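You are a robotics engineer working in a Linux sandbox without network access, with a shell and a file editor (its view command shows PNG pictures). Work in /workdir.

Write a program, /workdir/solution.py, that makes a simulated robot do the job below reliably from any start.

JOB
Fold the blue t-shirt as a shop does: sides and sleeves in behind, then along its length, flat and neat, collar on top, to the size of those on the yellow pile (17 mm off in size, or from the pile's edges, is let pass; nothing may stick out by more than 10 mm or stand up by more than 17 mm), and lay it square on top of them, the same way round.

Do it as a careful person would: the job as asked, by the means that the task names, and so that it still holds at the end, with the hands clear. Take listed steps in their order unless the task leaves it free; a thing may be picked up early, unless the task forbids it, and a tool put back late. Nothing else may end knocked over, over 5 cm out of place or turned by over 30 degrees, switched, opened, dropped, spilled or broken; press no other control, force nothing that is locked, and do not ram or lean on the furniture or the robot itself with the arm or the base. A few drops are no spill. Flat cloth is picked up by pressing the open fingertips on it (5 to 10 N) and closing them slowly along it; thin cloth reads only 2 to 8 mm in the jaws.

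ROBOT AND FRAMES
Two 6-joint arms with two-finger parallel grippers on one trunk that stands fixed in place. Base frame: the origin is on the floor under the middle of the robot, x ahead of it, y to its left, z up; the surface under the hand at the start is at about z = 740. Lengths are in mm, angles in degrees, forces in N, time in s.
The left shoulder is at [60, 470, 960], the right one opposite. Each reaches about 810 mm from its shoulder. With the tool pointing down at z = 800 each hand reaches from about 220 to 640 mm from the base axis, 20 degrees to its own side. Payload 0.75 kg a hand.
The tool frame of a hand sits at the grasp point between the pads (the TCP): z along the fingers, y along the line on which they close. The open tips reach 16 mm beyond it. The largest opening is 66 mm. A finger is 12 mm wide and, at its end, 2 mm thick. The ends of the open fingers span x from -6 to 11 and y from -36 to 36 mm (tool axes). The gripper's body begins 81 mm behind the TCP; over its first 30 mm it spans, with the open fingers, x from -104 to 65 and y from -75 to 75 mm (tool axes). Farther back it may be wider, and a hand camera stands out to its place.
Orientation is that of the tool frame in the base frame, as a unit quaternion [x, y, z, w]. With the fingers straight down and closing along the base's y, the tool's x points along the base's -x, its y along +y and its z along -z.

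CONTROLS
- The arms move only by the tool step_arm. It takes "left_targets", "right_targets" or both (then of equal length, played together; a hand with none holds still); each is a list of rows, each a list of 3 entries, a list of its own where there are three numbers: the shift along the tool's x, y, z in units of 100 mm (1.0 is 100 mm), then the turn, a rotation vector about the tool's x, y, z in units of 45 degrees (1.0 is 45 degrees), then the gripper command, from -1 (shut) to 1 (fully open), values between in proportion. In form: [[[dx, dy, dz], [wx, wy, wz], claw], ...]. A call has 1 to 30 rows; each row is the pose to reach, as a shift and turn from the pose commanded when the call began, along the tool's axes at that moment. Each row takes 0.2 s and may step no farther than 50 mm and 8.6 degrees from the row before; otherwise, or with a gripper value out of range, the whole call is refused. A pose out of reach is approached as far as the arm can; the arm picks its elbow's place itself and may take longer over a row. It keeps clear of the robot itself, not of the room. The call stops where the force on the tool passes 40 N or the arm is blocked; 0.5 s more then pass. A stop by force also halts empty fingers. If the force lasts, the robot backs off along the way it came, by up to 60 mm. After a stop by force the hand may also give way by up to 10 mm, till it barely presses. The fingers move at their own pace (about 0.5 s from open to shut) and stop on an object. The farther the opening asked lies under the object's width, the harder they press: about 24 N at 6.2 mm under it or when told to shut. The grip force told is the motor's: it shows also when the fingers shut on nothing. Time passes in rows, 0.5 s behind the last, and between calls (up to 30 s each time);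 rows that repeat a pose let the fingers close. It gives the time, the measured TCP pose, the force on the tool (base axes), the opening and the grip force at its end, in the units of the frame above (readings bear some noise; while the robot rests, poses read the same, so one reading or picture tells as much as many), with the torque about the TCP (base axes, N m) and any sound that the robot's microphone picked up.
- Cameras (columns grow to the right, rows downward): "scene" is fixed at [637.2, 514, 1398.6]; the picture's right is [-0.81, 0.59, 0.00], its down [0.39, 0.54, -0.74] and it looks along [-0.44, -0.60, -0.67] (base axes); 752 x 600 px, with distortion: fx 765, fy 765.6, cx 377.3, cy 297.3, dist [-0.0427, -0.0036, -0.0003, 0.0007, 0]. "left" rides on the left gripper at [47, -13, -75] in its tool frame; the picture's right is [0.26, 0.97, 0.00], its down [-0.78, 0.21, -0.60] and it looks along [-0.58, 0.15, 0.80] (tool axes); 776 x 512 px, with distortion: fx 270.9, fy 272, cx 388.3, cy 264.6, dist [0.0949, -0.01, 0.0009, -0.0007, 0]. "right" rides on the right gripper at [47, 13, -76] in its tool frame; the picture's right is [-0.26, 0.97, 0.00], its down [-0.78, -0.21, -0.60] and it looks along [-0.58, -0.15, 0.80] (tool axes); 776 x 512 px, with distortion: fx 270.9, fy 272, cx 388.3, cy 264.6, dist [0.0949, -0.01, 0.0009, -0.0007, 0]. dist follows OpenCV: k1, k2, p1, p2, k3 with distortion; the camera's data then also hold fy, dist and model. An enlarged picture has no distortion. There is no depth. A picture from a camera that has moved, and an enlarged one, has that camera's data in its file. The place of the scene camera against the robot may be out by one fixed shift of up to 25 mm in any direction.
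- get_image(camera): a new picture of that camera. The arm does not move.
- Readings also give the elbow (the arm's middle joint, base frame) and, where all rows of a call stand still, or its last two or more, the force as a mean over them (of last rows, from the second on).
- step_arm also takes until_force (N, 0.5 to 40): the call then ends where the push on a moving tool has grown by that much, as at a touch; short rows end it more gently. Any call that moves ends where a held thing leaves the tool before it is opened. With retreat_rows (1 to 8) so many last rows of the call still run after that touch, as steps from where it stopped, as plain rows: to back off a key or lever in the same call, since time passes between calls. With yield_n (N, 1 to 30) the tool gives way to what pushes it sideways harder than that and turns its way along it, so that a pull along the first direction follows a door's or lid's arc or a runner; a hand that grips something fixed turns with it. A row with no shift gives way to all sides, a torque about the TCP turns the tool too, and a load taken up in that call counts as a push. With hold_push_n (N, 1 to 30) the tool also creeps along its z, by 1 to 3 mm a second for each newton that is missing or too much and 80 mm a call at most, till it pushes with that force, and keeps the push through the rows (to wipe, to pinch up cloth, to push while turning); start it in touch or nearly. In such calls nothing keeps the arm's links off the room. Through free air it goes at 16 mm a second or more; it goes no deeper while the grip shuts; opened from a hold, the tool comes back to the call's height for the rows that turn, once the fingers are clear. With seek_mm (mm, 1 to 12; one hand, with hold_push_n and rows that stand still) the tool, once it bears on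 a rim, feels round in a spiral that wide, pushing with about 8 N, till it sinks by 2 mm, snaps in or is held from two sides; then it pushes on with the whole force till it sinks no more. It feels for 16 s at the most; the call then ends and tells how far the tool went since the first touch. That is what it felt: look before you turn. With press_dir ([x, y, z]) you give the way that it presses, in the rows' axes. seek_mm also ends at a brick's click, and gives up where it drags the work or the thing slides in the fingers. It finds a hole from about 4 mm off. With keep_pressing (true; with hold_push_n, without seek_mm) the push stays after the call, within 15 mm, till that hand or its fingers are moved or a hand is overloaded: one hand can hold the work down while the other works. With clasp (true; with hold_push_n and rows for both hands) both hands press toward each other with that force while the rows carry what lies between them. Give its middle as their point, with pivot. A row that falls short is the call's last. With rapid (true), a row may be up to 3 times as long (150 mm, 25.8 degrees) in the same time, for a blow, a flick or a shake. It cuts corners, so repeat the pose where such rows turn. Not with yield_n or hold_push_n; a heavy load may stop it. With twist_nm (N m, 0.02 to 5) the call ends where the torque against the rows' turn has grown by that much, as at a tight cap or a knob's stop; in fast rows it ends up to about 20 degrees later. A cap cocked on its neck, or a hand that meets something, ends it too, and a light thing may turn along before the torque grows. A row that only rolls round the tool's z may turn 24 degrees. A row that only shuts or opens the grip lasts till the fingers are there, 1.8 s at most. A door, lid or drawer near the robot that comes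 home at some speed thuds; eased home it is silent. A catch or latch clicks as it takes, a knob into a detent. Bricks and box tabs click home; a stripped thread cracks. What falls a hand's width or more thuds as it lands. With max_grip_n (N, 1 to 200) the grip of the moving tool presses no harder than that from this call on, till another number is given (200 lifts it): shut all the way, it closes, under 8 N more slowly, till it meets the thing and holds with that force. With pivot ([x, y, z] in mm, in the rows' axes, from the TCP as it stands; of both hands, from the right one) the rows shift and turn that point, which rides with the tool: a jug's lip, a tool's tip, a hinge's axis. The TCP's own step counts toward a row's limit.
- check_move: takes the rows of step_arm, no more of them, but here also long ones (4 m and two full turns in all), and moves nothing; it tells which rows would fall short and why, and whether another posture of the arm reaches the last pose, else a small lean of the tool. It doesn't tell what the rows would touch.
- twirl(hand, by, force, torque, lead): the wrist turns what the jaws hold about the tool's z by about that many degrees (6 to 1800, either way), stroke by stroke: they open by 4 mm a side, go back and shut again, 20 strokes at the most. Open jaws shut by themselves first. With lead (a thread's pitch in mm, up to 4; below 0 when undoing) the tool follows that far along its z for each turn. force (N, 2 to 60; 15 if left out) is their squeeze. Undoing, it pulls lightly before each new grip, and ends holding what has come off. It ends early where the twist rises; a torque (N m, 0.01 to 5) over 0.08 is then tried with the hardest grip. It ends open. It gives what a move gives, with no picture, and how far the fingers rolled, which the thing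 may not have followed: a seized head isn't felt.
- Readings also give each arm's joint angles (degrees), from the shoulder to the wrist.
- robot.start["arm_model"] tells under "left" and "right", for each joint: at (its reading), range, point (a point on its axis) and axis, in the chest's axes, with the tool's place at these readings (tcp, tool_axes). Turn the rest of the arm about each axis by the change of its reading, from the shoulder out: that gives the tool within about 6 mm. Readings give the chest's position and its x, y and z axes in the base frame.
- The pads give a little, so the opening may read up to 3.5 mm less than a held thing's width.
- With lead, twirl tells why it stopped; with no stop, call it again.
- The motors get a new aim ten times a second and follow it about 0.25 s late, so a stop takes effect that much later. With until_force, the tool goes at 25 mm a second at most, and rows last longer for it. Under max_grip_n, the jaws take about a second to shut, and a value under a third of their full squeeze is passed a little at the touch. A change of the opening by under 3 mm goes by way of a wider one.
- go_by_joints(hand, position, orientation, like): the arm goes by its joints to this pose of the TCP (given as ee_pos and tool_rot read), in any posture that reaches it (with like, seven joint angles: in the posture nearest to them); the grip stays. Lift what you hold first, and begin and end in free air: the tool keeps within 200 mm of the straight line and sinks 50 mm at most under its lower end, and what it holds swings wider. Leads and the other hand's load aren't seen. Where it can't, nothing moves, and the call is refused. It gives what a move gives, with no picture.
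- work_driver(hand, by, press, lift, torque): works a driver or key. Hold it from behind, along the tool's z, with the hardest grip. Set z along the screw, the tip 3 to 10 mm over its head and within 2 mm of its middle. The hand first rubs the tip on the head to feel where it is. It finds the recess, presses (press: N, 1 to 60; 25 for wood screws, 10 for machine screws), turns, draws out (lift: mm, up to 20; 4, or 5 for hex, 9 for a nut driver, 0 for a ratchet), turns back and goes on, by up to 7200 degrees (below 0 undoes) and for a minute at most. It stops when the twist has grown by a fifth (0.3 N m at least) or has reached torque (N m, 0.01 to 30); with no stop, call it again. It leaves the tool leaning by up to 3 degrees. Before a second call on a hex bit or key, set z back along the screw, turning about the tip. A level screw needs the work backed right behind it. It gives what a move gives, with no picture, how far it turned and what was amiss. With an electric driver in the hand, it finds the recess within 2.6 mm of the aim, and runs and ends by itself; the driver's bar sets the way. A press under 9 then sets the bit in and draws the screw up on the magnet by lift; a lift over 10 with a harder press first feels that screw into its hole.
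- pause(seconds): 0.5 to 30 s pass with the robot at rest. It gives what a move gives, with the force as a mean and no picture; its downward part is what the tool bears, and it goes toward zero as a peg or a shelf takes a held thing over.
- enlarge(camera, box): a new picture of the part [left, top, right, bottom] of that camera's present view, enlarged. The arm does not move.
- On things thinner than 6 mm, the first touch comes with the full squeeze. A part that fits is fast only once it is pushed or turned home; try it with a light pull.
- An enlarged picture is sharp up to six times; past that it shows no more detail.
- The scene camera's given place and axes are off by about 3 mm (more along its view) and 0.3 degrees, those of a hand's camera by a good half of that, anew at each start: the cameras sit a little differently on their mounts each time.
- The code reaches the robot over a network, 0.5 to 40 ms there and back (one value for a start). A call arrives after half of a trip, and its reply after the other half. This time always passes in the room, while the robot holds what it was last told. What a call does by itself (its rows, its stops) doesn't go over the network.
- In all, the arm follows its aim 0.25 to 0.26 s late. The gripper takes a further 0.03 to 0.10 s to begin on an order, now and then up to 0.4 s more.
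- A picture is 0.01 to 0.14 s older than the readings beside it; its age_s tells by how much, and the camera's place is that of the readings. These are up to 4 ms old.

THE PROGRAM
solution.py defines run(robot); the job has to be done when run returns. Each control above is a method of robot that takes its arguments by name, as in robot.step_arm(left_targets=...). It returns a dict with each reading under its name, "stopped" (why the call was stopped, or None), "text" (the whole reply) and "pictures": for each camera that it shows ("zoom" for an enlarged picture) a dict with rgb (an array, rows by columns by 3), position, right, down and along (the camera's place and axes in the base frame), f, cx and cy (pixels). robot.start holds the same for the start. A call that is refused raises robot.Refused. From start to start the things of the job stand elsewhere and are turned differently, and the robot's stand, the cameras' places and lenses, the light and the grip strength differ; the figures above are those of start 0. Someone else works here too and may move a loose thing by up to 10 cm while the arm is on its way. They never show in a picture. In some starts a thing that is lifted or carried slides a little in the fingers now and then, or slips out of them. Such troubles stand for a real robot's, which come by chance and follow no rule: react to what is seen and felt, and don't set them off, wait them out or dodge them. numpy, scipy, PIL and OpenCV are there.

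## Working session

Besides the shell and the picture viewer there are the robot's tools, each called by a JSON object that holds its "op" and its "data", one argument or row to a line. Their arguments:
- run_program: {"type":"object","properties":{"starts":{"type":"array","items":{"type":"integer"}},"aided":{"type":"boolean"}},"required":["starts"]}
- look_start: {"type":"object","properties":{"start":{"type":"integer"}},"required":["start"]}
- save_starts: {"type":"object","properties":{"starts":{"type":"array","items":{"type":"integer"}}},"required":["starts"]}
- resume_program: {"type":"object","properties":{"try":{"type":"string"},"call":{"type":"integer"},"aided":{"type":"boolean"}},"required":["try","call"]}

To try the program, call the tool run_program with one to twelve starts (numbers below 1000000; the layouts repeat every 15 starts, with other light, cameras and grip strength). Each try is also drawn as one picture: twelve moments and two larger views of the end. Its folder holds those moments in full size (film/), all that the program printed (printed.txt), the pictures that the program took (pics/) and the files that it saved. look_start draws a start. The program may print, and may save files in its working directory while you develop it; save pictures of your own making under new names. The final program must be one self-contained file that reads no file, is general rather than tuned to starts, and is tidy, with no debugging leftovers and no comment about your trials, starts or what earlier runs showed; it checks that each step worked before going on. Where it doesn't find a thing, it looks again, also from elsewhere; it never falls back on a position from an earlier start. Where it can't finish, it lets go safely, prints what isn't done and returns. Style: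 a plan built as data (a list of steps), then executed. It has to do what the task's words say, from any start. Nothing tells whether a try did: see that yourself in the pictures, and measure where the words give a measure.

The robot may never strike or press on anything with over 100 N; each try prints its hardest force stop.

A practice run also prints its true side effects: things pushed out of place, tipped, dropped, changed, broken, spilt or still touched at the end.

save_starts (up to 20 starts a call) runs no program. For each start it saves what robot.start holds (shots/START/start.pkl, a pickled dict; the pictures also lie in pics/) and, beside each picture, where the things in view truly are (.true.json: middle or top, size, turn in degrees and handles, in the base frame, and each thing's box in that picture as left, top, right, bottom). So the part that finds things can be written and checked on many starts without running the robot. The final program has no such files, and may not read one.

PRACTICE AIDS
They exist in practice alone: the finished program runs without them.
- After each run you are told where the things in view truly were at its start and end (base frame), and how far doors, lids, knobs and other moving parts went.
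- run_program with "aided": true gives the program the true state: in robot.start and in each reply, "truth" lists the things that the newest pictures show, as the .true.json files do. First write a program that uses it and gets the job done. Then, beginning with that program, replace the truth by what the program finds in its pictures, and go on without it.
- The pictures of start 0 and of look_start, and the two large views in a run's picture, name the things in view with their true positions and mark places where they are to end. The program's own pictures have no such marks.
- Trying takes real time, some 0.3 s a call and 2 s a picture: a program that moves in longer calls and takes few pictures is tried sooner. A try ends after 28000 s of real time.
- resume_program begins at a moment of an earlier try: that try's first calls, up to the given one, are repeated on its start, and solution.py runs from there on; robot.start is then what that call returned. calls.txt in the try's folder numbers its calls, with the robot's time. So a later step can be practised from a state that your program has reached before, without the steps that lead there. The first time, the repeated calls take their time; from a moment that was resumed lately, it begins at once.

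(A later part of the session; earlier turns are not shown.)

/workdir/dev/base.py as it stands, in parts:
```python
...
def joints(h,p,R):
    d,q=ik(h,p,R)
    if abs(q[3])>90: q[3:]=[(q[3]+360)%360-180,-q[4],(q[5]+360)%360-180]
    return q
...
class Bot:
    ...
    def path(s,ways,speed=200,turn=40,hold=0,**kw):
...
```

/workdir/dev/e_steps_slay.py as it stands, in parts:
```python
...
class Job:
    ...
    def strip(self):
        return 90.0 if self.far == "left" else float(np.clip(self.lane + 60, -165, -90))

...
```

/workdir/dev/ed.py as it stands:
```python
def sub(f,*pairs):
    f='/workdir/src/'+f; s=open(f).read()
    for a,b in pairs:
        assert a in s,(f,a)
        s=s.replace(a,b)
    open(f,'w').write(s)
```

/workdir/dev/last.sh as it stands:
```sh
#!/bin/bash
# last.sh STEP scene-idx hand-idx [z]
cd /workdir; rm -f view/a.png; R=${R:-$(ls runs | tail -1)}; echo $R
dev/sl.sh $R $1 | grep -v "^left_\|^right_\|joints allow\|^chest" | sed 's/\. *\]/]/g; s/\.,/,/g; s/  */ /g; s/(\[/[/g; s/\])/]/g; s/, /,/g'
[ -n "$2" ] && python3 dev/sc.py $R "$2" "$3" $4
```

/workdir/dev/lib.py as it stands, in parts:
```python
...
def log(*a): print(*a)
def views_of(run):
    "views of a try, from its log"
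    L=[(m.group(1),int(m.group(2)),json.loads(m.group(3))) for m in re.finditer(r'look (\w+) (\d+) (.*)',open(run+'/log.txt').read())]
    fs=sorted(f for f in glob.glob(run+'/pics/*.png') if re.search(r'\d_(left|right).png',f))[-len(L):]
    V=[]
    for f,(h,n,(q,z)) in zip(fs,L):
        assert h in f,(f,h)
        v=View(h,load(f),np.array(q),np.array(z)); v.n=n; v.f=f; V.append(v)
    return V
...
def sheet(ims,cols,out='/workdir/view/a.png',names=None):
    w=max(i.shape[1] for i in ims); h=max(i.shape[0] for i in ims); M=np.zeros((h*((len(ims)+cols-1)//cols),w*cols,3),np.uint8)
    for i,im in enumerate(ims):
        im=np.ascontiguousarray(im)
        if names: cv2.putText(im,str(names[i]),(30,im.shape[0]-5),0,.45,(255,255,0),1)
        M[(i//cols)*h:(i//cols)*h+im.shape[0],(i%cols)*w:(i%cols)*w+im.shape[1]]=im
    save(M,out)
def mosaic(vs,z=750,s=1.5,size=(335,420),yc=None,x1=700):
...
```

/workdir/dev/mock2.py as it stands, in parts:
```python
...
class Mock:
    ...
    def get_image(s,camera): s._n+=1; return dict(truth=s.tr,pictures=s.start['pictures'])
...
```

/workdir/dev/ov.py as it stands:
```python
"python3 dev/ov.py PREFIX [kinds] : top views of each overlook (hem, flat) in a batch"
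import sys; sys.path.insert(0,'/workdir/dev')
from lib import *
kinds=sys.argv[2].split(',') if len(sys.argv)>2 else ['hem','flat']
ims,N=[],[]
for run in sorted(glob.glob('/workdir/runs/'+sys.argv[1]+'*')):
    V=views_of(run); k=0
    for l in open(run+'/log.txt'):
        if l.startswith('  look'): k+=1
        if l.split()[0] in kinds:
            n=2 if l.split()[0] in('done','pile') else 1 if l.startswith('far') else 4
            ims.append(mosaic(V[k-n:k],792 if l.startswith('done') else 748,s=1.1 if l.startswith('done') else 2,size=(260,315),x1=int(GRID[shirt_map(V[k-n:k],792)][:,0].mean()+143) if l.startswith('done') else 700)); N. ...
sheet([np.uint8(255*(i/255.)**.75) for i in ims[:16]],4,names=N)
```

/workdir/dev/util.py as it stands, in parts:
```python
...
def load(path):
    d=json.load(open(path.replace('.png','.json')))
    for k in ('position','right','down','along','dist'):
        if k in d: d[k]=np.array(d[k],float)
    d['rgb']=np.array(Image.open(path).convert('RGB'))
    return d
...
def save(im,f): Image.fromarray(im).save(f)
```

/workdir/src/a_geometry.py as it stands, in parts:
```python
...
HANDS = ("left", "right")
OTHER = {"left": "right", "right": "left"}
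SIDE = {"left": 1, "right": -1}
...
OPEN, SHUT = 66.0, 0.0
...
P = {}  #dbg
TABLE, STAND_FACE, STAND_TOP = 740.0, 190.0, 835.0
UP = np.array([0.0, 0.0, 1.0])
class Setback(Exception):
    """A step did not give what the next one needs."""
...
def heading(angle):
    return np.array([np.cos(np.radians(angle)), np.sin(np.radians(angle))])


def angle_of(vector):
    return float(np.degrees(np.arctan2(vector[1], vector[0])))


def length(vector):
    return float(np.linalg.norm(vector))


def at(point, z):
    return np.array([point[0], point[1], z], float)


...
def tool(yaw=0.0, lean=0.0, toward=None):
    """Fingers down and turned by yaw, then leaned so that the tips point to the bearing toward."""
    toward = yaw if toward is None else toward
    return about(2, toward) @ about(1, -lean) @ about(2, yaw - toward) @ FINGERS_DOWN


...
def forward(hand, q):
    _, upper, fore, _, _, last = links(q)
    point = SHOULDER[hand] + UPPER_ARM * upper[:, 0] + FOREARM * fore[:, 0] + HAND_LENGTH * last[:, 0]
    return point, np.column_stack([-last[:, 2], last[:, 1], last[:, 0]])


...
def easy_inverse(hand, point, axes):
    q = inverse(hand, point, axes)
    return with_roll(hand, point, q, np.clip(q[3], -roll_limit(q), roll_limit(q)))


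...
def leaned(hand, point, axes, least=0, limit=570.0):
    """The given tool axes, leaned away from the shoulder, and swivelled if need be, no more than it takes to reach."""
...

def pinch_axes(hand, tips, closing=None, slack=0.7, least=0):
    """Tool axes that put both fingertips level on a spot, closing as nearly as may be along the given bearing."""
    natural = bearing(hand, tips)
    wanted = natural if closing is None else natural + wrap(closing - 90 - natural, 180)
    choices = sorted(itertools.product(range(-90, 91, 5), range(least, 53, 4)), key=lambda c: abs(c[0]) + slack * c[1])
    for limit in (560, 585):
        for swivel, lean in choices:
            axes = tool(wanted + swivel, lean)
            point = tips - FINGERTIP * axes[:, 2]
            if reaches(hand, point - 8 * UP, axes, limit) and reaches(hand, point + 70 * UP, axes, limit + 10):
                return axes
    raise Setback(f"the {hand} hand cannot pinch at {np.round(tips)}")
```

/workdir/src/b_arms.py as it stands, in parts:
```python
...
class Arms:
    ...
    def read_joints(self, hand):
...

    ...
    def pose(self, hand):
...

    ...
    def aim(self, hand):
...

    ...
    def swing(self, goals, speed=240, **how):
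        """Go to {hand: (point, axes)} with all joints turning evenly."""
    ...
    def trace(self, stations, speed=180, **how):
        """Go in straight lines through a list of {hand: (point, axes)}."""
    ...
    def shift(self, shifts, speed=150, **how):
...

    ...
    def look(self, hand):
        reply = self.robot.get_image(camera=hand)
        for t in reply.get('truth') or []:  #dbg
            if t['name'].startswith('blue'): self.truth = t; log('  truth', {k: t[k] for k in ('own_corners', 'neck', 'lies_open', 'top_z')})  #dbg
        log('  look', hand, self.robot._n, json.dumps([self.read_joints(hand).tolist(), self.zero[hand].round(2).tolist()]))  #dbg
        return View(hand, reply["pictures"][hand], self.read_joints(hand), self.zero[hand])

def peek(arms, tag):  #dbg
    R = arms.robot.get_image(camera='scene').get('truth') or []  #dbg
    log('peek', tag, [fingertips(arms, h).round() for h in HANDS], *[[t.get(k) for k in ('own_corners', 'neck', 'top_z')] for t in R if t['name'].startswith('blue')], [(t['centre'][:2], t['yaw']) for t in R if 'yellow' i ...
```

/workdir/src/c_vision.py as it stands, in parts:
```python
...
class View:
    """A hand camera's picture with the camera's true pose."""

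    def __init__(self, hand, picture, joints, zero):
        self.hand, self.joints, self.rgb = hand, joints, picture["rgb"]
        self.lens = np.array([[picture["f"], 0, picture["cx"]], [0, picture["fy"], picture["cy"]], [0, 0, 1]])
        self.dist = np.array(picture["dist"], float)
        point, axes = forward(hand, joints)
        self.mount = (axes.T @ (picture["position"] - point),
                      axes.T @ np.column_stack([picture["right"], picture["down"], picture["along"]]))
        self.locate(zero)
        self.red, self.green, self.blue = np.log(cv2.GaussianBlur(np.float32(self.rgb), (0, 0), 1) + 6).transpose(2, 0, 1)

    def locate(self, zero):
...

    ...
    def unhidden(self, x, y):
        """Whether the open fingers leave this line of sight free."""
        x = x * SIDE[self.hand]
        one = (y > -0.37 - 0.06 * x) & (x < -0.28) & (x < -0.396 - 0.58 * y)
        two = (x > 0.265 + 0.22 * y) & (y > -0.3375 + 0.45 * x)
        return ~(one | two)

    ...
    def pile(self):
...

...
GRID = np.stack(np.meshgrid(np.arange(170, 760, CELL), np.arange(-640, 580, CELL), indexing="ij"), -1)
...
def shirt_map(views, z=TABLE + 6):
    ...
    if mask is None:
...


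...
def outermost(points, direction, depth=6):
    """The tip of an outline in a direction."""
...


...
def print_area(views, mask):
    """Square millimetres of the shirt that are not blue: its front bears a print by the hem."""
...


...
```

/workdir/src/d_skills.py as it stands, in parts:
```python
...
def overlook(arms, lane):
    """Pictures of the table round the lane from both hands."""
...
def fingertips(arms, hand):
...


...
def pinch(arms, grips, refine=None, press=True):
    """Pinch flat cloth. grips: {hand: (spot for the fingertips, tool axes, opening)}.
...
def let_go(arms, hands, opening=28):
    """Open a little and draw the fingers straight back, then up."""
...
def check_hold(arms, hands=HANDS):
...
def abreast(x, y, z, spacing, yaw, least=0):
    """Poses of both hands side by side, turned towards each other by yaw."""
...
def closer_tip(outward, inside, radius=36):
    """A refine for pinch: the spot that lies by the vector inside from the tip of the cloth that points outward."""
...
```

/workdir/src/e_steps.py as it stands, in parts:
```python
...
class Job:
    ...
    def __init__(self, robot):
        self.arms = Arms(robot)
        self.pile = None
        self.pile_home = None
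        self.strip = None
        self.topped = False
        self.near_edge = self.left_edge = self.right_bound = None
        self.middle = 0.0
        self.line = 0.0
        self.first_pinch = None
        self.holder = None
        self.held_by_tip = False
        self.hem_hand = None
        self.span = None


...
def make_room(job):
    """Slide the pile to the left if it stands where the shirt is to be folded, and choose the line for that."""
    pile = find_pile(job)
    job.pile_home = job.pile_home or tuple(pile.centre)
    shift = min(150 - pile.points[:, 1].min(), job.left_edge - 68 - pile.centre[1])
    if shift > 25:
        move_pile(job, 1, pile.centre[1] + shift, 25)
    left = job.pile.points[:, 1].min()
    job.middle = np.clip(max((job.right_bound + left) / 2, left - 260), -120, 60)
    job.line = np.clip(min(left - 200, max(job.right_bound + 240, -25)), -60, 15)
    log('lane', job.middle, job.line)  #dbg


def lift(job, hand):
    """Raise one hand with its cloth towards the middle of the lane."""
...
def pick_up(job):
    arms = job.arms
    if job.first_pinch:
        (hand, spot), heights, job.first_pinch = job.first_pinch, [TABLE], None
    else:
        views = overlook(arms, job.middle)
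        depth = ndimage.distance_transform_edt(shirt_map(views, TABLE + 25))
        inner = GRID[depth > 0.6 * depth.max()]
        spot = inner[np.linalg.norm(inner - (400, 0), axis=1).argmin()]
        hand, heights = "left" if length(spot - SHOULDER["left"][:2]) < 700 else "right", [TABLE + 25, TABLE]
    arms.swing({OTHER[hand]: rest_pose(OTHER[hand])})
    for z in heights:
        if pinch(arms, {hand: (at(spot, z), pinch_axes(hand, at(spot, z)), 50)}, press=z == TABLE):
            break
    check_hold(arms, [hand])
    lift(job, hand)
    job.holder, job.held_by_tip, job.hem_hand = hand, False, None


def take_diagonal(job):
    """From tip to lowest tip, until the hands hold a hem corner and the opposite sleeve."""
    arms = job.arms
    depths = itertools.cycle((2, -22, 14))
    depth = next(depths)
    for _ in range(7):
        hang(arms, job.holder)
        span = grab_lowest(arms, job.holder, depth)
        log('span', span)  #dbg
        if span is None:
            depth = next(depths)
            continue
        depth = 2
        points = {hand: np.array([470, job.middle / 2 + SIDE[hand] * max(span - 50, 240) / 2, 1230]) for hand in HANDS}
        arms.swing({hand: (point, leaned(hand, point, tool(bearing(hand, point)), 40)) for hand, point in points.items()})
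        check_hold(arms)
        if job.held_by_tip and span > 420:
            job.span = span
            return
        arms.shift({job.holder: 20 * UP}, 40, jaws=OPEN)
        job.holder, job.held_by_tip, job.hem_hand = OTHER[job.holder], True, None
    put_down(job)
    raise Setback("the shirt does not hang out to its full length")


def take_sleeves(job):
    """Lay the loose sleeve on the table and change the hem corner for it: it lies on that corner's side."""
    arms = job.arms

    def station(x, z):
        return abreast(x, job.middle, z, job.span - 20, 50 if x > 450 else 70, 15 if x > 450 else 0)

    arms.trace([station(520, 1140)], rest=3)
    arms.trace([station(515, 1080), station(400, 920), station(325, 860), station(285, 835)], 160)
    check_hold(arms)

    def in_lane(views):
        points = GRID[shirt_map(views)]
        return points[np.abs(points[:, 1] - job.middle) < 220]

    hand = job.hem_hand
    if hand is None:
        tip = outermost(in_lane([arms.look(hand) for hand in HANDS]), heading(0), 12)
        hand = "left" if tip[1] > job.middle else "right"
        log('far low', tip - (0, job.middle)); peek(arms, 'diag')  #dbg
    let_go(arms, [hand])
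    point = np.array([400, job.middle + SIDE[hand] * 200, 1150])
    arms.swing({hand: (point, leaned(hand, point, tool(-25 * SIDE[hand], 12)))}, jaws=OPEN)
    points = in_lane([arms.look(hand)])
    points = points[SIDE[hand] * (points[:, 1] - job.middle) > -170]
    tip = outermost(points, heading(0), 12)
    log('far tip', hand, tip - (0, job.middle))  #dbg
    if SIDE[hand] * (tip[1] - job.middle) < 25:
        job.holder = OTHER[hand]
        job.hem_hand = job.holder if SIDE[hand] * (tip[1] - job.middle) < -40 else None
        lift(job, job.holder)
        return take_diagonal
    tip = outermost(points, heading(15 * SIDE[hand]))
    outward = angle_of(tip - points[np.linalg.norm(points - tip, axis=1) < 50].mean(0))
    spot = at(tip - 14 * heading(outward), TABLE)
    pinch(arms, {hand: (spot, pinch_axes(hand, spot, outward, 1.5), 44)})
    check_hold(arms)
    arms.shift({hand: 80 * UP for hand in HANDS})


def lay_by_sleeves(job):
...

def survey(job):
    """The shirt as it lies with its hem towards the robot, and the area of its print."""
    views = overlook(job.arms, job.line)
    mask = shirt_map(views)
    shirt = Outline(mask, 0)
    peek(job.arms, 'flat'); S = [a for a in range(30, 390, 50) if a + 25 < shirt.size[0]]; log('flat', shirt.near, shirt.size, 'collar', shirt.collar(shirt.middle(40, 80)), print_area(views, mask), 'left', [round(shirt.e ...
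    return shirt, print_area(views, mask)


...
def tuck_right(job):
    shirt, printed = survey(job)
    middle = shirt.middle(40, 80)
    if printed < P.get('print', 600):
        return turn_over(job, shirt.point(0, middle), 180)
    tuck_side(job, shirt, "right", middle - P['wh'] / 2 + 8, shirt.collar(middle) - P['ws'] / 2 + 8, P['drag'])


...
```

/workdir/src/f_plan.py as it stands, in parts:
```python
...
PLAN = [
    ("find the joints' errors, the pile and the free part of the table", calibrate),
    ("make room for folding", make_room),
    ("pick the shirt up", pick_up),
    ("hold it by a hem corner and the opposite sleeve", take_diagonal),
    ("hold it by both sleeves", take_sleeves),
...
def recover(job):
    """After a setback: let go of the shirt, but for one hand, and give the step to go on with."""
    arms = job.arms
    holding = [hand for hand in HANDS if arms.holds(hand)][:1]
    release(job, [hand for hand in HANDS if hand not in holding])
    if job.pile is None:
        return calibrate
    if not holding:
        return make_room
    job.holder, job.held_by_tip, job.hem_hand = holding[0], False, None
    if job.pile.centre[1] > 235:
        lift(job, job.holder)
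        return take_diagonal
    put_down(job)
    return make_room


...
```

{"op": "resume_program", "data": {
  "try": "101_start42",
  "call": 181,
  "aided": true
}}

```text
start 42: the program ran to its end; ended at 496 s after 131 calls; force stops 0; side effects: none; picture: runs/102_start42/film.png
truly, at the start (base frame, mm): blue t-shirt middle [380.0, 63.0, 768.0], its own corners (two of the hem, then the upper outer ends) [[443.0, 17.0, 742.0], [348.0, 35.0, 741.0], [430.0, 134.0, 741.0], [422.0, 89.0, 777.0]], the middle of its top edge [411.0, 95.0, 769.0], 22% lying open; folded yellow t-shirt middle [410.0, 312.0, 771.0], turned -83.0 degrees; folded yellow t-shirt middle [422.0, 321.0, 750.0], turned -85.0 degrees; red tape gun middle [539.0, -306.0, 769.0], turned 10.0 degrees; light switch rocker middle [734.0, 270.0, 1193.0], turned to 7.0 degrees (shut -7.0, open 7.0); brown carton left wall middle [345.0, -455.0, 749.0], turned to 2.0 degrees (shut 90.0, open 0.0); brown carton left bottom flap middle [255.0, -455.0, 749.0], turned to 0.0 degrees (shut 90.0, open 0.0); brown carton left top flap middle [435.0, -455.0, 749.0], turned to 0.0 degrees (shut 90.0, open 0.0)
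truly, at the end (base frame, mm): blue t-shirt middle [291.0, 9.0, 757.0], its own corners (two of the hem, then the upper outer ends) [[418.0, 199.0, 749.0], [323.0, 103.0, 767.0], [300.0, -230.0, 753.0], [300.0, 169.0, 743.0]], the middle of its top edge [297.0, -79.0, 742.0], 32% lying open; folded yellow t-shirt middle [410.0, 312.0, 771.0], turned -83.0 degrees
truly, parts that move: light switch rocker turns from -7 (shut) to 7 (open) degrees: 7 at the start, 7 to 7 on the way, 7 at the end; brown carton left wall turns from 90 (shut) to 0 (open) degrees: 2 at the start, 2 to 2 on the way, 2 at the end; brown carton left bottom flap turns from 90 (shut) to 0 (open) degrees: 0 at the start, 0 to 0 on the way, 0 at the end; brown carton left top flap turns from 90 (shut) to 0 (open) degrees: 0 at the start, 0 to 0 on the way, 0 at the end; brown carton front bottom flap turns from 90 (shut) to 0 (open) degrees: 0 at the start, 0 to 0 on the way, 0 at the end; brown carton front top flap turns from 90 (shut) to 0 (open) degrees: 0 at the start, 0 to 0 on the way, 0 at the end; brown carton back top flap turns from 90 (shut) to 0 (open) degrees: 0 at the start, 0 to 0 on the way, 0 at the end; brown carton back wall turns from 90 (shut) to 0 (open) degrees: 178 at the start, 178 to 178 on the way, 178 at the end
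hold it by both hem corners: the hem does not lie spread out
```

```bash
cd /workdir; cat dev/sl.sh; dev/last.sh take_hem | grep -v "truth\|peek push\|peek pile"| cut -c1-230; python3 dev/ov.py 102 hem,flat,done
```

```text
#!/bin/bash
# short log
grep -v "^  look" runs/$1/log.txt | sed -n "/===== ${2:-pick_up}/,\$p" | grep -v "${3:-^  t=}" | sed "s/'//g; s/\.0\b//g; s/own_corners: //; s/array//g" | uniq | cut -c1-190
102_start42
===== take_hem call 1 t 276.9
peek spread [[ 295,174,1152],[ 295,-163,1153]] [[[491,130,743],[488,-173,750],[294,-229,746],[296,236,741]],[398,-6,759],771] [[410,312],-83)]
hem {left: [512.4,133.5],right: [ 486. ,-170.4]} 305 -4.9 print 0
closer left [-3.7 2.8]
closer right [-1.2 -4.2]
pinch miss {left: [ 2.3,-1.6,4.5],right: [ 1.1,-1.2,-1.5]}
widths [6.8,2.2] [[0.3,1. ,0],[-0.1,1. ,-0]]
===== lay_flat call 21 t 300.5
peek hang [[ 658,150,1219],[ 659,-114,1219]] [[[650,133,1208],[657,-122,1217],[659,-145,861],[645,155,872]],[618,23,801],1228] []
===== tuck_right call 26 t 314.6
peek flat [[ 297,181,1155],[ 297,-151,1152]] [[[233,164,759],[238,-131,771],[503,-193,751],[492,183,763]],[567,51,742],780] [[410,312],-83)]
flat 189 [404. 446] collar 64 0 left [174,180,184,194,221,239,198] right [-134,-132,-130,-128,-175,-201,-148]
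===== pick_up call 33 t 318.7
pinch miss {left: [-0.6,-0.3,7.6]}
===== take_diagonal call 40 t 333.6
tip [474.6 -72. 879.7]
tip [470.6 -72. 875.7]
span None
tip [480.6 -49.4 883.9]
tip [476.6 -57.4 879.9]
span None
tip [476.7 -50.9 887.5]
tip [476.7 -54.9 883.5]
span 375.6
tip [489.4 26.3 881.5]
tip [493.4 30.3 877.5]
span 486.3
===== take_sleeves call 87 t 414.1
far low [460. -4.8]
peek diag [[282,241,812],[ 286,-232,810]] [[[274,251,811],[478,48,749],[302,-249,788],[484,134,741]],[423,-113,742],842] [[410,312],-83)]
far tip right [480. 81.8]
===== take_diagonal call 97 t 428.2
tip [441.2 -42.1 907.3]
tip [441.2 -50.1 907.3]
span 451.7
===== take_sleeves call 107 t 454.3
far tip left [490. 36.7]
pinch miss {left: [ 0.8,-2.3,8.2]}
===== lay_by_sleeves call 120 t 476.4
===== take_hem call 124 t 492.5
peek spread [[ 296,171,1153],[ 295,-163,1153]] [[[418,199,749],[323,103,767],[300,-230,753],[300,169,743]],[297,-79,742],793] [[410,312],-83)]
hem {left: [438.7,200.4],right: [322.9,-28.9]} 256.8 -26.7 print 64
SETBACK the hem does not lie spread out
peek setback [[ 296,171,1153],[ 295,-163,1153]] [[[418,199,749],[323,103,767],[300,-230,753],[300,169,743]],[297,-79,742],793] [[410,312],-83)]
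```

View /workdir/view/a.png

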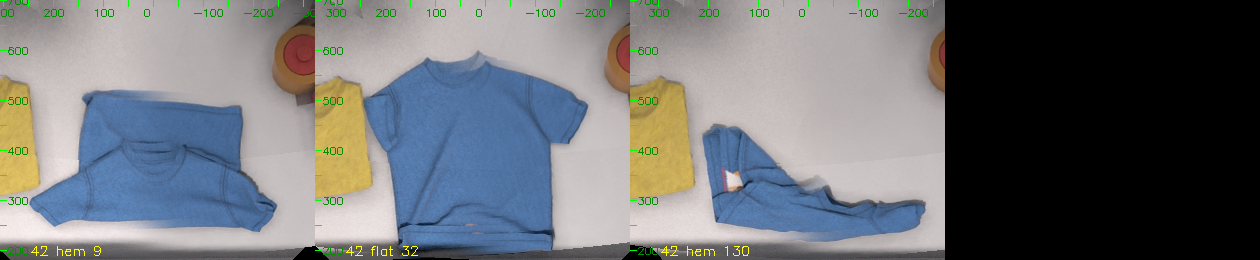

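```bash
cd /workdir; python3 - <<'F'
import sys; sys.path.insert(0,'/workdir/dev')
from lib import *
ims,N=[],[]
for run in sorted(glob.glob('/workdir/runs/102*'))+sorted(glob.glob('/workdir/runs/101*42'))+sorted(glob.glob('/workdir/runs/101*38')):
    V=views_of(run); k=0
    for l in open(run+'/log.txt'):
        if l.startswith('  look'): k+=1
        if l.startswith('far'):
            n=2 if 'low' in l else 1
            ims.append(mosaic(V[k-n:k],746,s=2,size=(210,315),x1=620,yc=0)); N.append(run.split('start')[1]+' '+l[4:].strip())
sheet([np.uint8(255*(i/255.)**.75) for i in ims[:16]],4,names=N)
F
```

```text
(no output)
```

View /workdir/view/a.png

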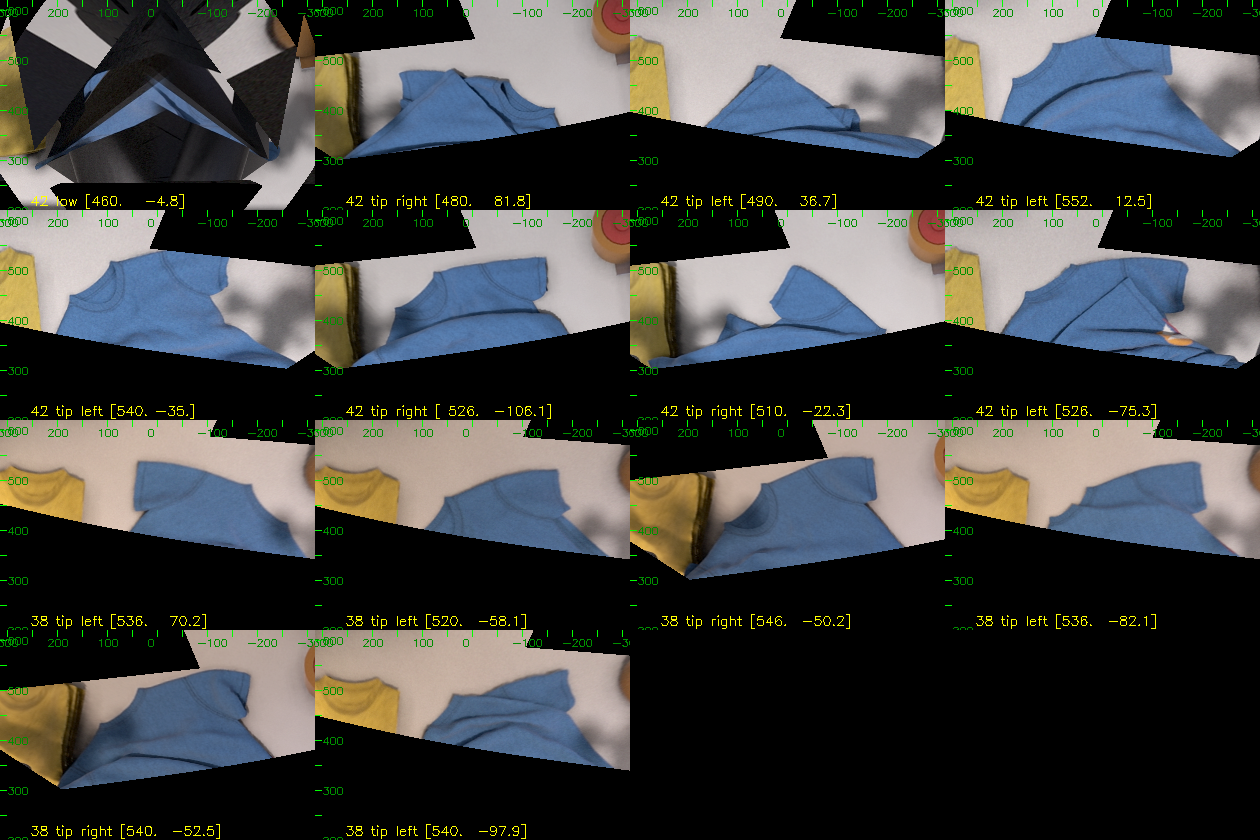

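```bash
cd /workdir; python3 - <<'F'
import sys; sys.path.insert(0,'dev')
from ed import sub
sub('c_vision.py',('''    """A hand camera's picture with the camera's true pose."""

    def __init__(self, hand, picture, joints, zero):
''','''    """A picture with the camera's true pose; that of a hand camera follows from the arm's joints."""

    def __init__(self, picture, hand=None, joints=None, zero=None):
'''),('''        point, axes = forward(hand, joints)
        self.mount = (axes.T @ (picture["position"] - point),
                      axes.T @ np.column_stack([picture["right"], picture["down"], picture["along"]]))
        self.locate(zero)
''','''        self.position = np.array(picture["position"], float)
        self.axes = np.column_stack([picture["right"], picture["down"], picture["along"]])
        if hand:
            point, axes = forward(hand, joints)
            self.mount = axes.T @ (self.position - point), axes.T @ self.axes
            self.locate(zero)
'''),('''        x = x * SIDE[self.hand]
''','''        if not self.hand:
            return True
        x = x * SIDE[self.hand]
'''))
sub('b_arms.py',('View(hand, reply["pictures"][hand], self.read_joints(hand), self.zero[hand])','View(reply["pictures"][hand], hand, self.read_joints(hand), self.zero[hand])'),
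('''
def peek''','''
    def look_from_afar(self):
        return View(self.robot.get_image(camera="scene")["pictures"]["scene"])

def peek'''))
s=open('dev/lib.py').read().replace("View(h,load(f),np.array(q)","View(load(f),h,np.array(q)"); open('dev/lib.py','w').write(s)
s=open('src/e_steps.py').read()
i,j=s.index('def take_sleeves'),s.index('def survey')
s=s[:i]+'''def take_sleeves(job):
    """Lay the loose sleeve on the table and change the hem corner for it: it lies on that corner's side."""
    arms = job.arms

    def station(x, z):
        return abreast(x, job.middle, z, job.span - 20, 50 if x > 450 else 70, 15 if x > 450 else 0)

    def far_tip(view, hand):
        points = GRID[shirt_map([view])] - (0, job.middle)
        return outermost(points[points[:, 0] > points[:, 0].max() - 110], heading(28 * SIDE[hand]))

    arms.trace([station(520, 1140)], rest=3)
    arms.trace([station(515, 1080), station(400, 920), station(325, 860), station(285, 835)], 160)
    check_hold(arms)
    view = arms.look_from_afar()
    hand = max(HANDS, key=lambda hand: far_tip(view, hand) @ heading(28 * SIDE[hand]))
    log('far scene', hand, [(far_tip(view, h), far_tip(view, h) @ heading(28 * SIDE[h])) for h in HANDS]); peek(arms, 'diag')  #dbg
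    let_go(arms, [hand])
    point = np.array([430, job.middle + SIDE[hand] * 190, 1150])
    arms.swing({hand: (point, leaned(hand, point, tool(-25 * SIDE[hand], 20)))}, jaws=OPEN)
    view = arms.look(hand)
    tip = far_tip(view, hand)
    log('far tip', hand, tip)  #dbg
    if SIDE[hand] * tip[1] < 35:
        job.holder = OTHER[hand]
        lift(job, job.holder)
        return take_diagonal
    tip, points = tip + (0, job.middle), GRID[shirt_map([view])]
    outward = angle_of(tip - points[np.linalg.norm(points - tip, axis=1) < 50].mean(0))
    spot = at(tip - 14 * heading(outward), TABLE)
    pinch(arms, {hand: (spot, pinch_axes(hand, spot, outward, 1.5), 44)})
    check_hold(arms)
    arms.shift({hand: 80 * UP for hand in HANDS})


def lay_by_sleeves(job):
    """Spread the hem out near the robot."""
    arms = job.arms

    def station(x, z):
        return abreast(x, job.middle, z, 400, 50 if x > 450 else 70, 15 if x > 450 else 0)

    arms.trace([station(390, 1100), station(295, 1170)], rest=4)
    arms.trace([station(300, 1100), station(430, 935), station(495, 870), station(530, 830)], 160)
    check_hold(arms)
    let_go(arms, HANDS)


def turn_over(job, corners):
    """Begin again with a hand across the shirt at the other hem corner, which ends with the other face up."""
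    hand = "left" if corners["left"][1] + corners["right"][1] > 0 else "right"
    spot = corners[OTHER[hand]] + (14, 16 * SIDE[hand])
    job.first_pinch = hand, np.maximum(spot, (262, -np.inf))
    return pick_up


def hem_corners(mask):
    points = GRID[mask]
    points = points[points[:, 0] < points[:, 0].min() + 110]
    return {hand: outermost(points, heading(140 * SIDE[hand])) for hand in HANDS}


def take_hem(job):
    """Pinch both hem corners, provided that the front lies up."""
    arms = job.arms
    views = overlook(arms, job.middle)
    mask = shirt_map(views)
    corners = hem_corners(mask)
    across = corners["left"] - corners["right"]
    ahead = angle_of(across) - 90
    peek(arms, 'spread'); log('hem', corners, length(across), ahead, 'print', print_area(views, mask))  #dbg
    if not 265 < length(across) < 340 or abs(ahead) > 30:
        raise Setback("the hem does not lie spread out")
    if print_area(views, mask) < 300:
        return turn_over(job, corners)
    inside = {hand: P['ha'] * heading(ahead) - P['hb'] * heading(ahead + 90 * SIDE[hand]) for hand in HANDS}
    spots = {hand: at(corners[hand] + inside[hand], TABLE) for hand in HANDS}
    pinch(arms, {hand: (spots[hand], pinch_axes(hand, spots[hand], ahead + 90, 0.3), 36) for hand in HANDS},
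          closer_tip({hand: ahead + 135 * SIDE[hand] for hand in HANDS}, inside))
    log('widths', [arms.reading[h + '_width'] for h in HANDS], [arms.aim(h)[1][:, 1] for h in HANDS])  #dbg
    check_hold(arms)
    job.span = length(fingertips(arms, "left") - fingertips(arms, "right"))
    arms.shift({hand: 70 * UP for hand in HANDS})


def lay_flat(job):
    """Let the collar touch down far away and draw the shirt flat towards the robot, front up."""
    arms = job.arms
    on = np.clip(job.near_edge - 235, 0, 20)

    def station(x, height):
        return abreast(x + on, job.line, TABLE + 32 + height, job.span + P['hs'], 5 if x < 500 else 25)

    arms.trace([station(360, 250), station(480, 470), station(630, 470)], rest=4)
    peek(arms, 'hang')  #dbg
    arms.trace([station(x, height) for x, height in P['lay']], 140)
    check_hold(arms)
    let_go(arms, HANDS)


'''+s[j:]
open('src/e_steps.py','w').write(s)
sub('e_steps.py',("        self.hem_hand = None\n",""),
("job.holder, job.held_by_tip, job.hem_hand = hand, False, None","job.holder, job.held_by_tip = hand, len(heights) == 1"),
("job.holder, job.held_by_tip, job.hem_hand = OTHER[job.holder], True, None","job.holder, job.held_by_tip = OTHER[job.holder], True"),
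("shift = min(150 - pile.points","shift = min(180 - pile.points"),
("job.line = np.clip(min(left - 200, max(job.right_bound + 240, -25)), -60, 15)","job.line = np.clip(min(left - 180, max(job.right_bound + 240, -5)), -50, 15)"),
('''        return turn_over(job, shirt.point(0, middle), 180)''','''        return turn_over(job, {hand: shirt.point(0, middle + 150 * SIDE[hand]) for hand in HANDS})'''),
("P.get('print', 600)","P.get('print', 400)"))
sub('f_plan.py',("job.holder, job.held_by_tip, job.hem_hand = holding[0], False, None","job.holder, job.held_by_tip = holding[0], False"))
F
cat > dev/p.py <<'F'
P.update(lay=[(632,385),(546,352),(406,235),(284,110),(214,16)])
P.update(dh=88, wh=152, ws=172, drag=4)
P.update(L1=226, h=180, end=-196)
P.update(ha=7, hb=11, hs=12)
F
cat > dev/g1.py <<'F'
def resleeve(job):
    arms = job.arms
    job.line = -5
    spots = {'left': at((293, 232), TABLE), 'right': at((292, -222), TABLE)}
    pinch(arms, {h: (s, pinch_axes(h, s, 90, 1.5), 44) for h, s in spots.items()})
    check_hold(arms); arms.shift({hand: 80 * UP for hand in HANDS})
PLAN.insert([a for _, a in PLAN].index(lay_by_sleeves), ('x', resleeve))
STOP_AT = ('pick_up', 'take_diagonal')
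F
python3 dev/resume.py 101_start42 182 resleeve dev/p.py dev/g1.py; python3 dev/names.py
python3 - <<'F'
import sys; sys.path.insert(0,'/workdir/dev')
from lib import *
for mid in (-120,0,60):
  for x,z in [(390,1100),(295,1170),(300,1100),(430,935),(495,870),(530,830)]:
    st=abreast(x,mid,z,400,50 if x > 450 else 70, 15 if x > 450 else 0)
    print(mid,x,[(easy_inverse(k,*v).round().tolist(),v[1][:,2].round(1).tolist()) for k,v in st.items()])
for line in (-50,15): print([v[1][:,2].round(1).tolist() for v in abreast(214,line,788,295,5).values()])
for c in ((240,140),(260,30),(300,200),(280,-270)):
    for h in HANDS:
        try: a=pinch_axes(h,at(c,TABLE),90,.3); print(c,h,a[:,1].round(2),a[:,2].round(2))
        except Setback as e: print(c,h,'no')
# scene views of the diagonal
for f in sorted(glob.glob('/workdir/runs/102*/pics/*scene.png')):
    v=View(load(f))
    try: p=GRID[shirt_map([v])]; print(f[-14:],[(outermost(p[p[:,0]>p[:,0].max()-110],heading(28*s))) for s in(1,-1)])
    except Setback: print(f,'-')
F
```

```text
resume 101_start42 call ['181'] resleeve
undefined set() unused {'STOP_AT', '_'}
-120 390 [([-50.0, 21.0, 54.0, -0.0, 88.0, 20.0], [0.2, -0.2, -1.0]), ([24.0, 1.0, 81.0, 0.0, 98.0, -46.0], [0.0, 0.0, -1.0])]
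-120 295 [([-59.0, 13.0, 52.0, -0.0, 98.0, 11.0], [0.1, -0.2, -1.0]), ([33.0, -12.0, 82.0, 0.0, 110.0, -37.0], [0.0, 0.0, -1.0])]
-120 300 [([-58.0, 21.0, 54.0, 0.0, 103.0, 12.0], [0.0, -0.0, -1.0]), ([32.0, -14.0, 98.0, 0.0, 97.0, -38.0], [0.0, 0.0, -1.0])]
-120 430 [([-47.0, 40.0, 54.0, 0.0, 87.0, 23.0], [0.0, 0.0, -1.0]), ([22.0, 12.0, 99.0, 0.0, 69.0, -48.0], [0.0, 0.0, -1.0])]
-120 495 [([-42.0, 42.0, 64.0, -0.0, 59.0, 8.0], [0.2, -0.2, -1.0]), ([19.0, 19.0, 103.0, -0.0, 43.0, -31.0], [0.2, 0.1, -1.0])]
-120 530 [([-40.0, 51.0, 55.0, -0.0, 59.0, 10.0], [0.2, -0.2, -1.0]), ([18.0, 29.0, 96.0, 0.0, 40.0, -32.0], [0.2, 0.1, -1.0])]
0 390 [([-39.0, 15.0, 63.0, 0.0, 102.0, 31.0], [0.0, 0.0, -1.0]), ([39.0, 15.0, 63.0, 0.0, 102.0, -31.0], [0.0, 0.0, -1.0])]
0 295 [([-49.0, 4.0, 64.0, 0.0, 112.0, 21.0], [0.0, 0.0, -1.0]), ([49.0, 4.0, 64.0, 0.0, 112.0, -21.0], [0.0, 0.0, -1.0])]
0 300 [([-48.0, 1.0, 81.0, 0.0, 98.0, 22.0], [0.0, 0.0, -1.0]), ([48.0, 1.0, 81.0, 0.0, 98.0, -22.0], [0.0, 0.0, -1.0])]
0 430 [([-36.0, 22.0, 83.0, 0.0, 74.0, 34.0], [0.0, 0.0, -1.0]), ([36.0, 22.0, 83.0, 0.0, 74.0, -34.0], [0.0, 0.0, -1.0])]
0 495 [([-32.0, 28.0, 89.0, -0.0, 48.0, 18.0], [0.2, -0.1, -1.0]), ([32.0, 28.0, 89.0, 0.0, 48.0, -18.0], [0.2, 0.1, -1.0])]
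0 530 [([-30.0, 36.0, 82.0, -0.0, 47.0, 20.0], [0.2, -0.1, -1.0]), ([30.0, 36.0, 82.0, 0.0, 47.0, -20.0], [0.2, 0.1, -1.0])]
60 390 [([-32.0, 7.0, 74.0, 0.0, 99.0, 38.0], [0.0, 0.0, -1.0]), ([45.0, 21.0, 53.0, 0.0, 102.0, -25.0], [0.0, 0.0, -1.0])]
60 295 [([-42.0, -5.0, 74.0, 0.0, 111.0, 28.0], [0.0, 0.0, -1.0]), ([55.0, 12.0, 53.0, -0.0, 111.0, -15.0], [0.0, 0.1, -1.0])]
60 300 [([-41.0, -7.0, 91.0, 0.0, 97.0, 29.0], [0.0, 0.0, -1.0]), ([54.0, 10.0, 69.0, 0.0, 101.0, -16.0], [0.0, 0.0, -1.0])]
60 430 [([-30.0, 16.0, 93.0, 0.0, 71.0, 40.0], [0.0, 0.0, -1.0]), ([42.0, 30.0, 71.0, 0.0, 79.0, -28.0], [0.0, 0.0, -1.0])]
60 495 [([-26.0, 23.0, 97.0, 0.0, 45.0, 24.0], [0.2, -0.1, -1.0]), ([37.0, 34.0, 78.0, -0.0, 53.0, -13.0], [0.2, 0.2, -1.0])]
60 530 [([-24.0, 32.0, 90.0, 0.0, 43.0, 26.0], [0.2, -0.1, -1.0]), ([35.0, 42.0, 71.0, -0.0, 52.0, -15.0], [0.2, 0.1, -1.0])]
[[0.0, 0.0, -1.0], [0.0, 0.0, -1.0]]
[[0.0, 0.0, -1.0], [0.0, 0.0, -1.0]]
(240, 140) left no
(240, 140) right no
(260, 30) left [0. 1. 0.] [ 0.  0. -1.]
(260, 30) right [0. 1. 0.] [ 0.  0. -1.]
(300, 200) left [0. 1. 0.] [ 0.  0. -1.]
(300, 200) right [-1.   0.3  0. ] [ 0.2  0.7 -0.7]
(280, -270) left no
(280, -270) right [0. 1. 0.] [ 0.  0. -1.]
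/224_scene.png [array([490.1, 130.1]), array([ 490.8, -162.5])]
/238_scene.png [array([758.9, 102.3]), array([ 759.4, -259.4])]
/248_scene.png [array([544.8, 138.8]), array([ 519.4, -147.3])]
/312_scene.png [array([475.9,  56.3]), array([462.2, -59.7])]
/353_scene.png [array([434.8, 178.3]), array([363.5,  10. ])]
/354_scene.png [array([434.8, 178.3]), array([363.5,  10. ])]
```

```bash
cd /workdir; python3 - <<'F'
import sys; sys.path.insert(0,'dev')
from ed import sub
sub('a_geometry.py',("closing=None, slack=0.7, least=0):","closing=None, slack=0.7):"),
("range(least, 53, 4)), key=lambda c: abs(c[0]) + slack * c[1])","range(-12, 53, 4)), key=lambda c: abs(c[0]) + slack * abs(c[1]))"))
F
python3 dev/resume.py 101_start42 182 resleeve dev/p.py dev/g1.py
```

```text
resume 101_start42 call ['181'] resleeve
```

{"op": "resume_program", "data": {
  "try": "101_start42",
  "call": 181,
  "aided": true
}}

```text
start 42: the program ran to its end; ended at 538 s after 170 calls; force stops 0; side effects: none; picture: runs/103_start42/film.png
truly, at the start (base frame, mm): blue t-shirt middle [380.0, 63.0, 768.0], its own corners (two of the hem, then the upper outer ends) [[443.0, 17.0, 742.0], [348.0, 35.0, 741.0], [430.0, 134.0, 741.0], [422.0, 89.0, 777.0]], the middle of its top edge [411.0, 95.0, 769.0], 22% lying open; folded yellow t-shirt middle [410.0, 312.0, 771.0], turned -83.0 degrees; folded yellow t-shirt middle [422.0, 321.0, 750.0], turned -85.0 degrees; red tape gun middle [539.0, -306.0, 769.0], turned 10.0 degrees; light switch rocker middle [734.0, 270.0, 1193.0], turned to 7.0 degrees (shut -7.0, open 7.0); brown carton left wall middle [345.0, -455.0, 749.0], turned to 2.0 degrees (shut 90.0, open 0.0); brown carton left bottom flap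 middle [255.0, -455.0, 749.0], turned to 0.0 degrees (shut 90.0, open 0.0); brown carton left top flap middle [435.0, -455.0, 749.0], turned to 0.0 degrees (shut 90.0, open 0.0)
truly, at the end (base frame, mm): blue t-shirt middle [403.0, 318.0, 799.0], its own corners (two of the hem, then the upper outer ends) [[489.0, 383.0, 792.0], [507.0, 244.0, 799.0], [480.0, 306.0, 793.0], [452.0, 341.0, 803.0]], the middle of its top edge [502.0, 304.0, 794.0], 24% lying open; folded yellow t-shirt middle [391.0, 310.0, 771.0], turned -87.0 degrees; brown carton left wall middle [345.0, -455.0, 749.0], turned to 2.0 degrees (shut 90.0, open 0.0); brown carton left bottom flap middle [255.0, -455.0, 749.0], turned to 0.0 degrees (shut 90.0, open 0.0); folded yellow t-shirt middle [395.0, 315.0, 750.0], turned -89.0 degrees; brown carton left top flap middle [435.0, -455.0, 749.0], turned to 0.0 degrees (shut 90.0, open 0.0); red tape gun middle [539.0, -306.0, 769.0], turned 10.0 degrees; brown carton middle [345.0, -490.0, 742.0], turned -90.0 degrees; light switch rocker middle [734.0, 270.0, 1193.0], turned to 7.0 degrees (shut -7.0, open 7.0); brown carton front bottom flap middle [251.0, -490.0, 742.0], turned to 0.0 degrees (shut 90.0, open 0.0); brown carton front top flap middle [439.0, -490.0, 742.0], turned to 0.0 degrees (shut 90.0, open 0.0)
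truly, parts that move: light switch rocker turns from -7 (shut) to 7 (open) degrees: 7 at the start, 7 to 7 on the way, 7 at the end; brown carton left wall turns from 90 (shut) to 0 (open) degrees: 2 at the start, 2 to 2 on the way, 2 at the end; brown carton left bottom flap turns from 90 (shut) to 0 (open) degrees: 0 at the start, 0 to 0 on the way, 0 at the end; brown carton left top flap turns from 90 (shut) to 0 (open) degrees: 0 at the start, 0 to 0 on the way, 0 at the end; brown carton front bottom flap turns from 90 (shut) to 0 (open) degrees: 0 at the start, 0 to 0 on the way, 0 at the end; brown carton front top flap turns from 90 (shut) to 0 (open) degrees: 0 at the start, 0 to 0 on the way, 0 at the end; brown carton back bottom flap turns from 90 (shut) to 0 (open) degrees: 0 at the start, 0 to 0 on the way, 0 at the end; brown carton back wall turns from 90 (shut) to 0 (open) degrees: 178 at the start, 178 to 178 on the way, 178 at the end
```

```bash
cd /workdir; dev/last.sh resleeve | grep -v "truth\|peek push\|peek pile"| cut -c1-230; python3 dev/ov.py 103 hem,flat,done
```

```text
103_start42
===== resleeve call 1 t 276.9
pinch miss {left: [-0.5,0.1,4.1],right: [ 1.5,0.9,-0.5]}
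===== lay_by_sleeves call 11 t 294.3
===== take_hem call 15 t 305.4
peek spread [[ 298,171,1154],[ 296,-164,1153]] [[[306,121,742],[311,-184,741],[576,-212,749],[545,199,747]],[542,-10,742],788] [[410,312],-83)]
hem {left: [291.6,115.5],right: [ 275.7,-187.7]} 303.5 -2.9 print 676
closer left [7.6 5.8]
closer right [ 1.1 -1.9]
pinch miss {left: [ 1.2,-2.5,5.9],right: [-0.8,0.5,1.5]}
widths [6.8,6.5] [[0.1,1. ,0],[0.1,1. ,0]]
===== lay_flat call 31 t 325.6
peek hang [[ 642,133,1218],[ 643,-140,1222]] [[[639,132,1207],[667,-147,1228],[638,-169,954],[637,148,985]],[648,29,890],1244] []
===== tuck_right call 36 t 340.1
peek flat [[ 293,161,1152],[ 296,-173,1152]] [[[200,147,741],[218,-154,742],[480,-180,741],[417,159,742]],[566,34,742],785] [[410,312],-83)]
flat 181 [408. 412] collar 52 1160 left [156,162,168,174,191,211,175,109] right [-152,-150,-150,-148,-175,-195,-171,-30]
tuck [558. -26. 740] [222. -64. 740] 4
pinch miss {right: [1.6,1.4,5.6],left: [-1.1,-1.4,6.9]}
widths [5,4.3]
peek up [[216,37,827],[552,118,870]] [[[196,131,742],[211,0,757],[514,5,749],[424,162,742]],[564,136,818],877] [[410,312],-83)]
STOP None [left hand out of reach,approached as far as the arm can: row 4 (row 4: the arm would meet the other arm; short by 20 mm and 0 degrees),right hand out of reach,approached as far
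===== tuck_left call 59 t 377.3
peek flat [[ 293,164,1156],[ 294,-173,1152]] [[[198,127,741],[221,-52,741],[524,-24,741],[429,163,742]],[582,22,742],776] [[410,312],-83)]
flat 179 [418. 304] collar 10 976 left [139,150,160,167,186,197,192,126] right [-89,-82,-76,-69,-60,-52,-46,-40]
tuck [556. 122. 740] [222. 58. 740] 4
pinch miss {left: [ 1.9,-0.6,8.3],right: [ 0.5,2.4,-0.8]}
widths [3.2,7.2]
peek up [[559,-9,869],[213,-40,827]] [[[190,-23,776],[219,-48,742],[522,-22,743],[498,60,748]],[578,-7,789],873] [[410,312],-83)]
===== draw_pile_near call 82 t 413.9
peek flat [[ 293,166,1158],[ 295,-173,1154]] [[[210,0,742],[223,-44,742],[529,-19,742],[506,66,741]],[587,36,742],777] [[410,312],-83)]
flat 183 [428. 226] collar 18 832 left [65,75,89,98,106,114,125,131] right [-81,-73,-66,-60,-50,-43,-37,-28]
pile [411.9 326.8] 6.9 [217.7 180.9]
pushed left [-0.2 -0. -1] 66 [449.6 333.7 743.4] [452.1 326.8]
pile [320.3 337.1] 3 [221. 181.9]
pushed left [ 0. -0.5 -0.9] 66 [316.1 340.1 749.7] [320.3 335]
pile [324. 244] 0 [222. 182]
===== lay_on_pile call 119 t 457.3
pinch miss {left: [ 1.2,-2.8,10.4],right: [1.1,1.3,5.3]}
STOP stopped in row 4 (left hand): the held thing left the tool; the commanded pose is now the measured one [stopped in row 4 (left hand): the held thing left the tool; the commanded pose is
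widths [7.2,6.8] 47.7 9.3
peek hung [[485,91,898],[501,-6,904]] [[[432,50,742],[445,-25,742],[494,-12,754],[498,37,769]],[566,2,742],922] [[318,232],-90)]
peek behind [[472,288,923],[471,196,911]] [[[466,286,742],[478,160,742],[480,224,768],[488,257,785]],[520,208,746],943] [[318,232],-90)]
peek laid [[239,292,801],[242,192,793]] [[[407,297,796],[414,155,808],[395,220,797],[369,257,805]],[414,217,798],828] [[318,232],-90)]
widths [6.8,6.5]
done [13. -1] [224. 192] widths [144,162,168,182,188]
peek done [[ 303,287,1119],[ 330,-298,1073]] [[[410,297,792],[421,157,803],[397,221,793],[371,257,803]],[419,218,796],828] [[318,232],-90)]
===== put_pile_back call 146 t 505.1
pushed left [ 0. 0.5 -0.9] 66 [319.1 227. 746.3] [324. 230.5]
pile [334.2 325.2] 6.9 [235.4 195.4]
STOP None ["left hand out of reach,approached as far as the arm can: row 2 (row 2: the arm would meet the robots body; short by 8 mm and 0 degrees)"]
pushed left [ 0. 0. -1] 66 [285.3 324. 775.7] [295.2 325.2]
pile [407.9 321.8] 6.3 [249.1 196.8]
===== end call 171
```

View /workdir/view/a.png

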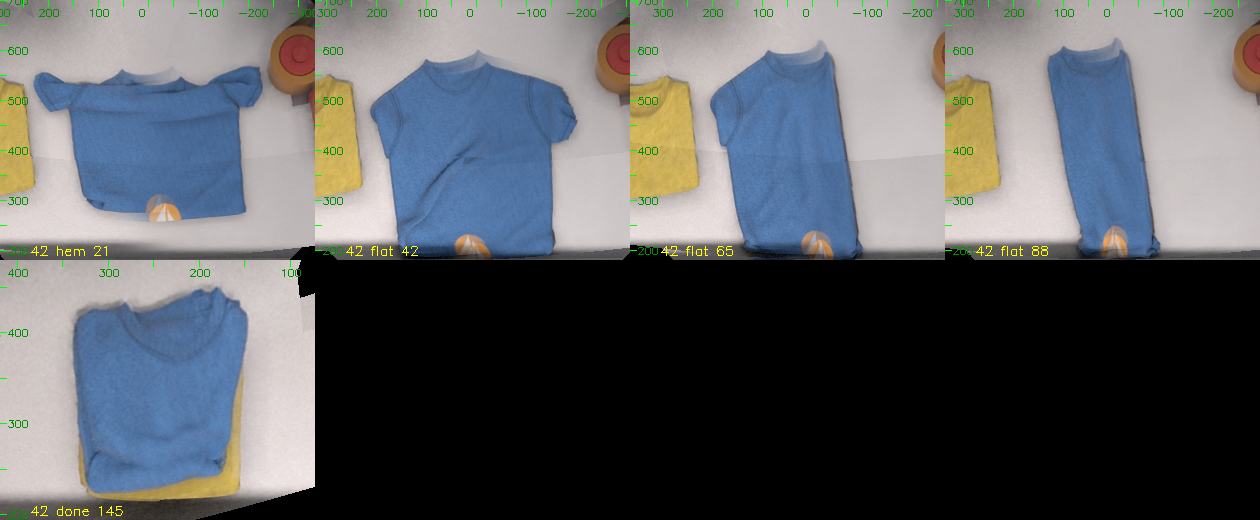

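```bash
cd /workdir; ls runs/103_start42/pics | grep scene.png | tr '\n' ' '; python3 dev/sc.py 103_start42 "[0,1,2,3,5,6]" ""; cp view/a.png view/b.png; python3 dev/sc.py 102_start42 "[1,2]" ""; python3 - <<'F'
from PIL import Image
a,b=Image.open('/workdir/view/b.png'),Image.open('/workdir/view/a.png')
M=Image.new('RGB',(1260,1005)); M.paste(a,(0,0)); M.paste(b,(0,670)); M.save('/workdir/view/a.png')
F
```

```text
238_scene.png 250_scene.png 260_scene.png 268_scene.png 283_scene.png 293_scene.png 306_scene.png 312_scene.png 316_scene.png 324_scene.png 328_scene.png 336_scene.png 347_scene.png 349_scene.png 352_scene.png 363_scene.png 367_scene.png 375_scene.png 379_scene.png 388_scene.png 
```

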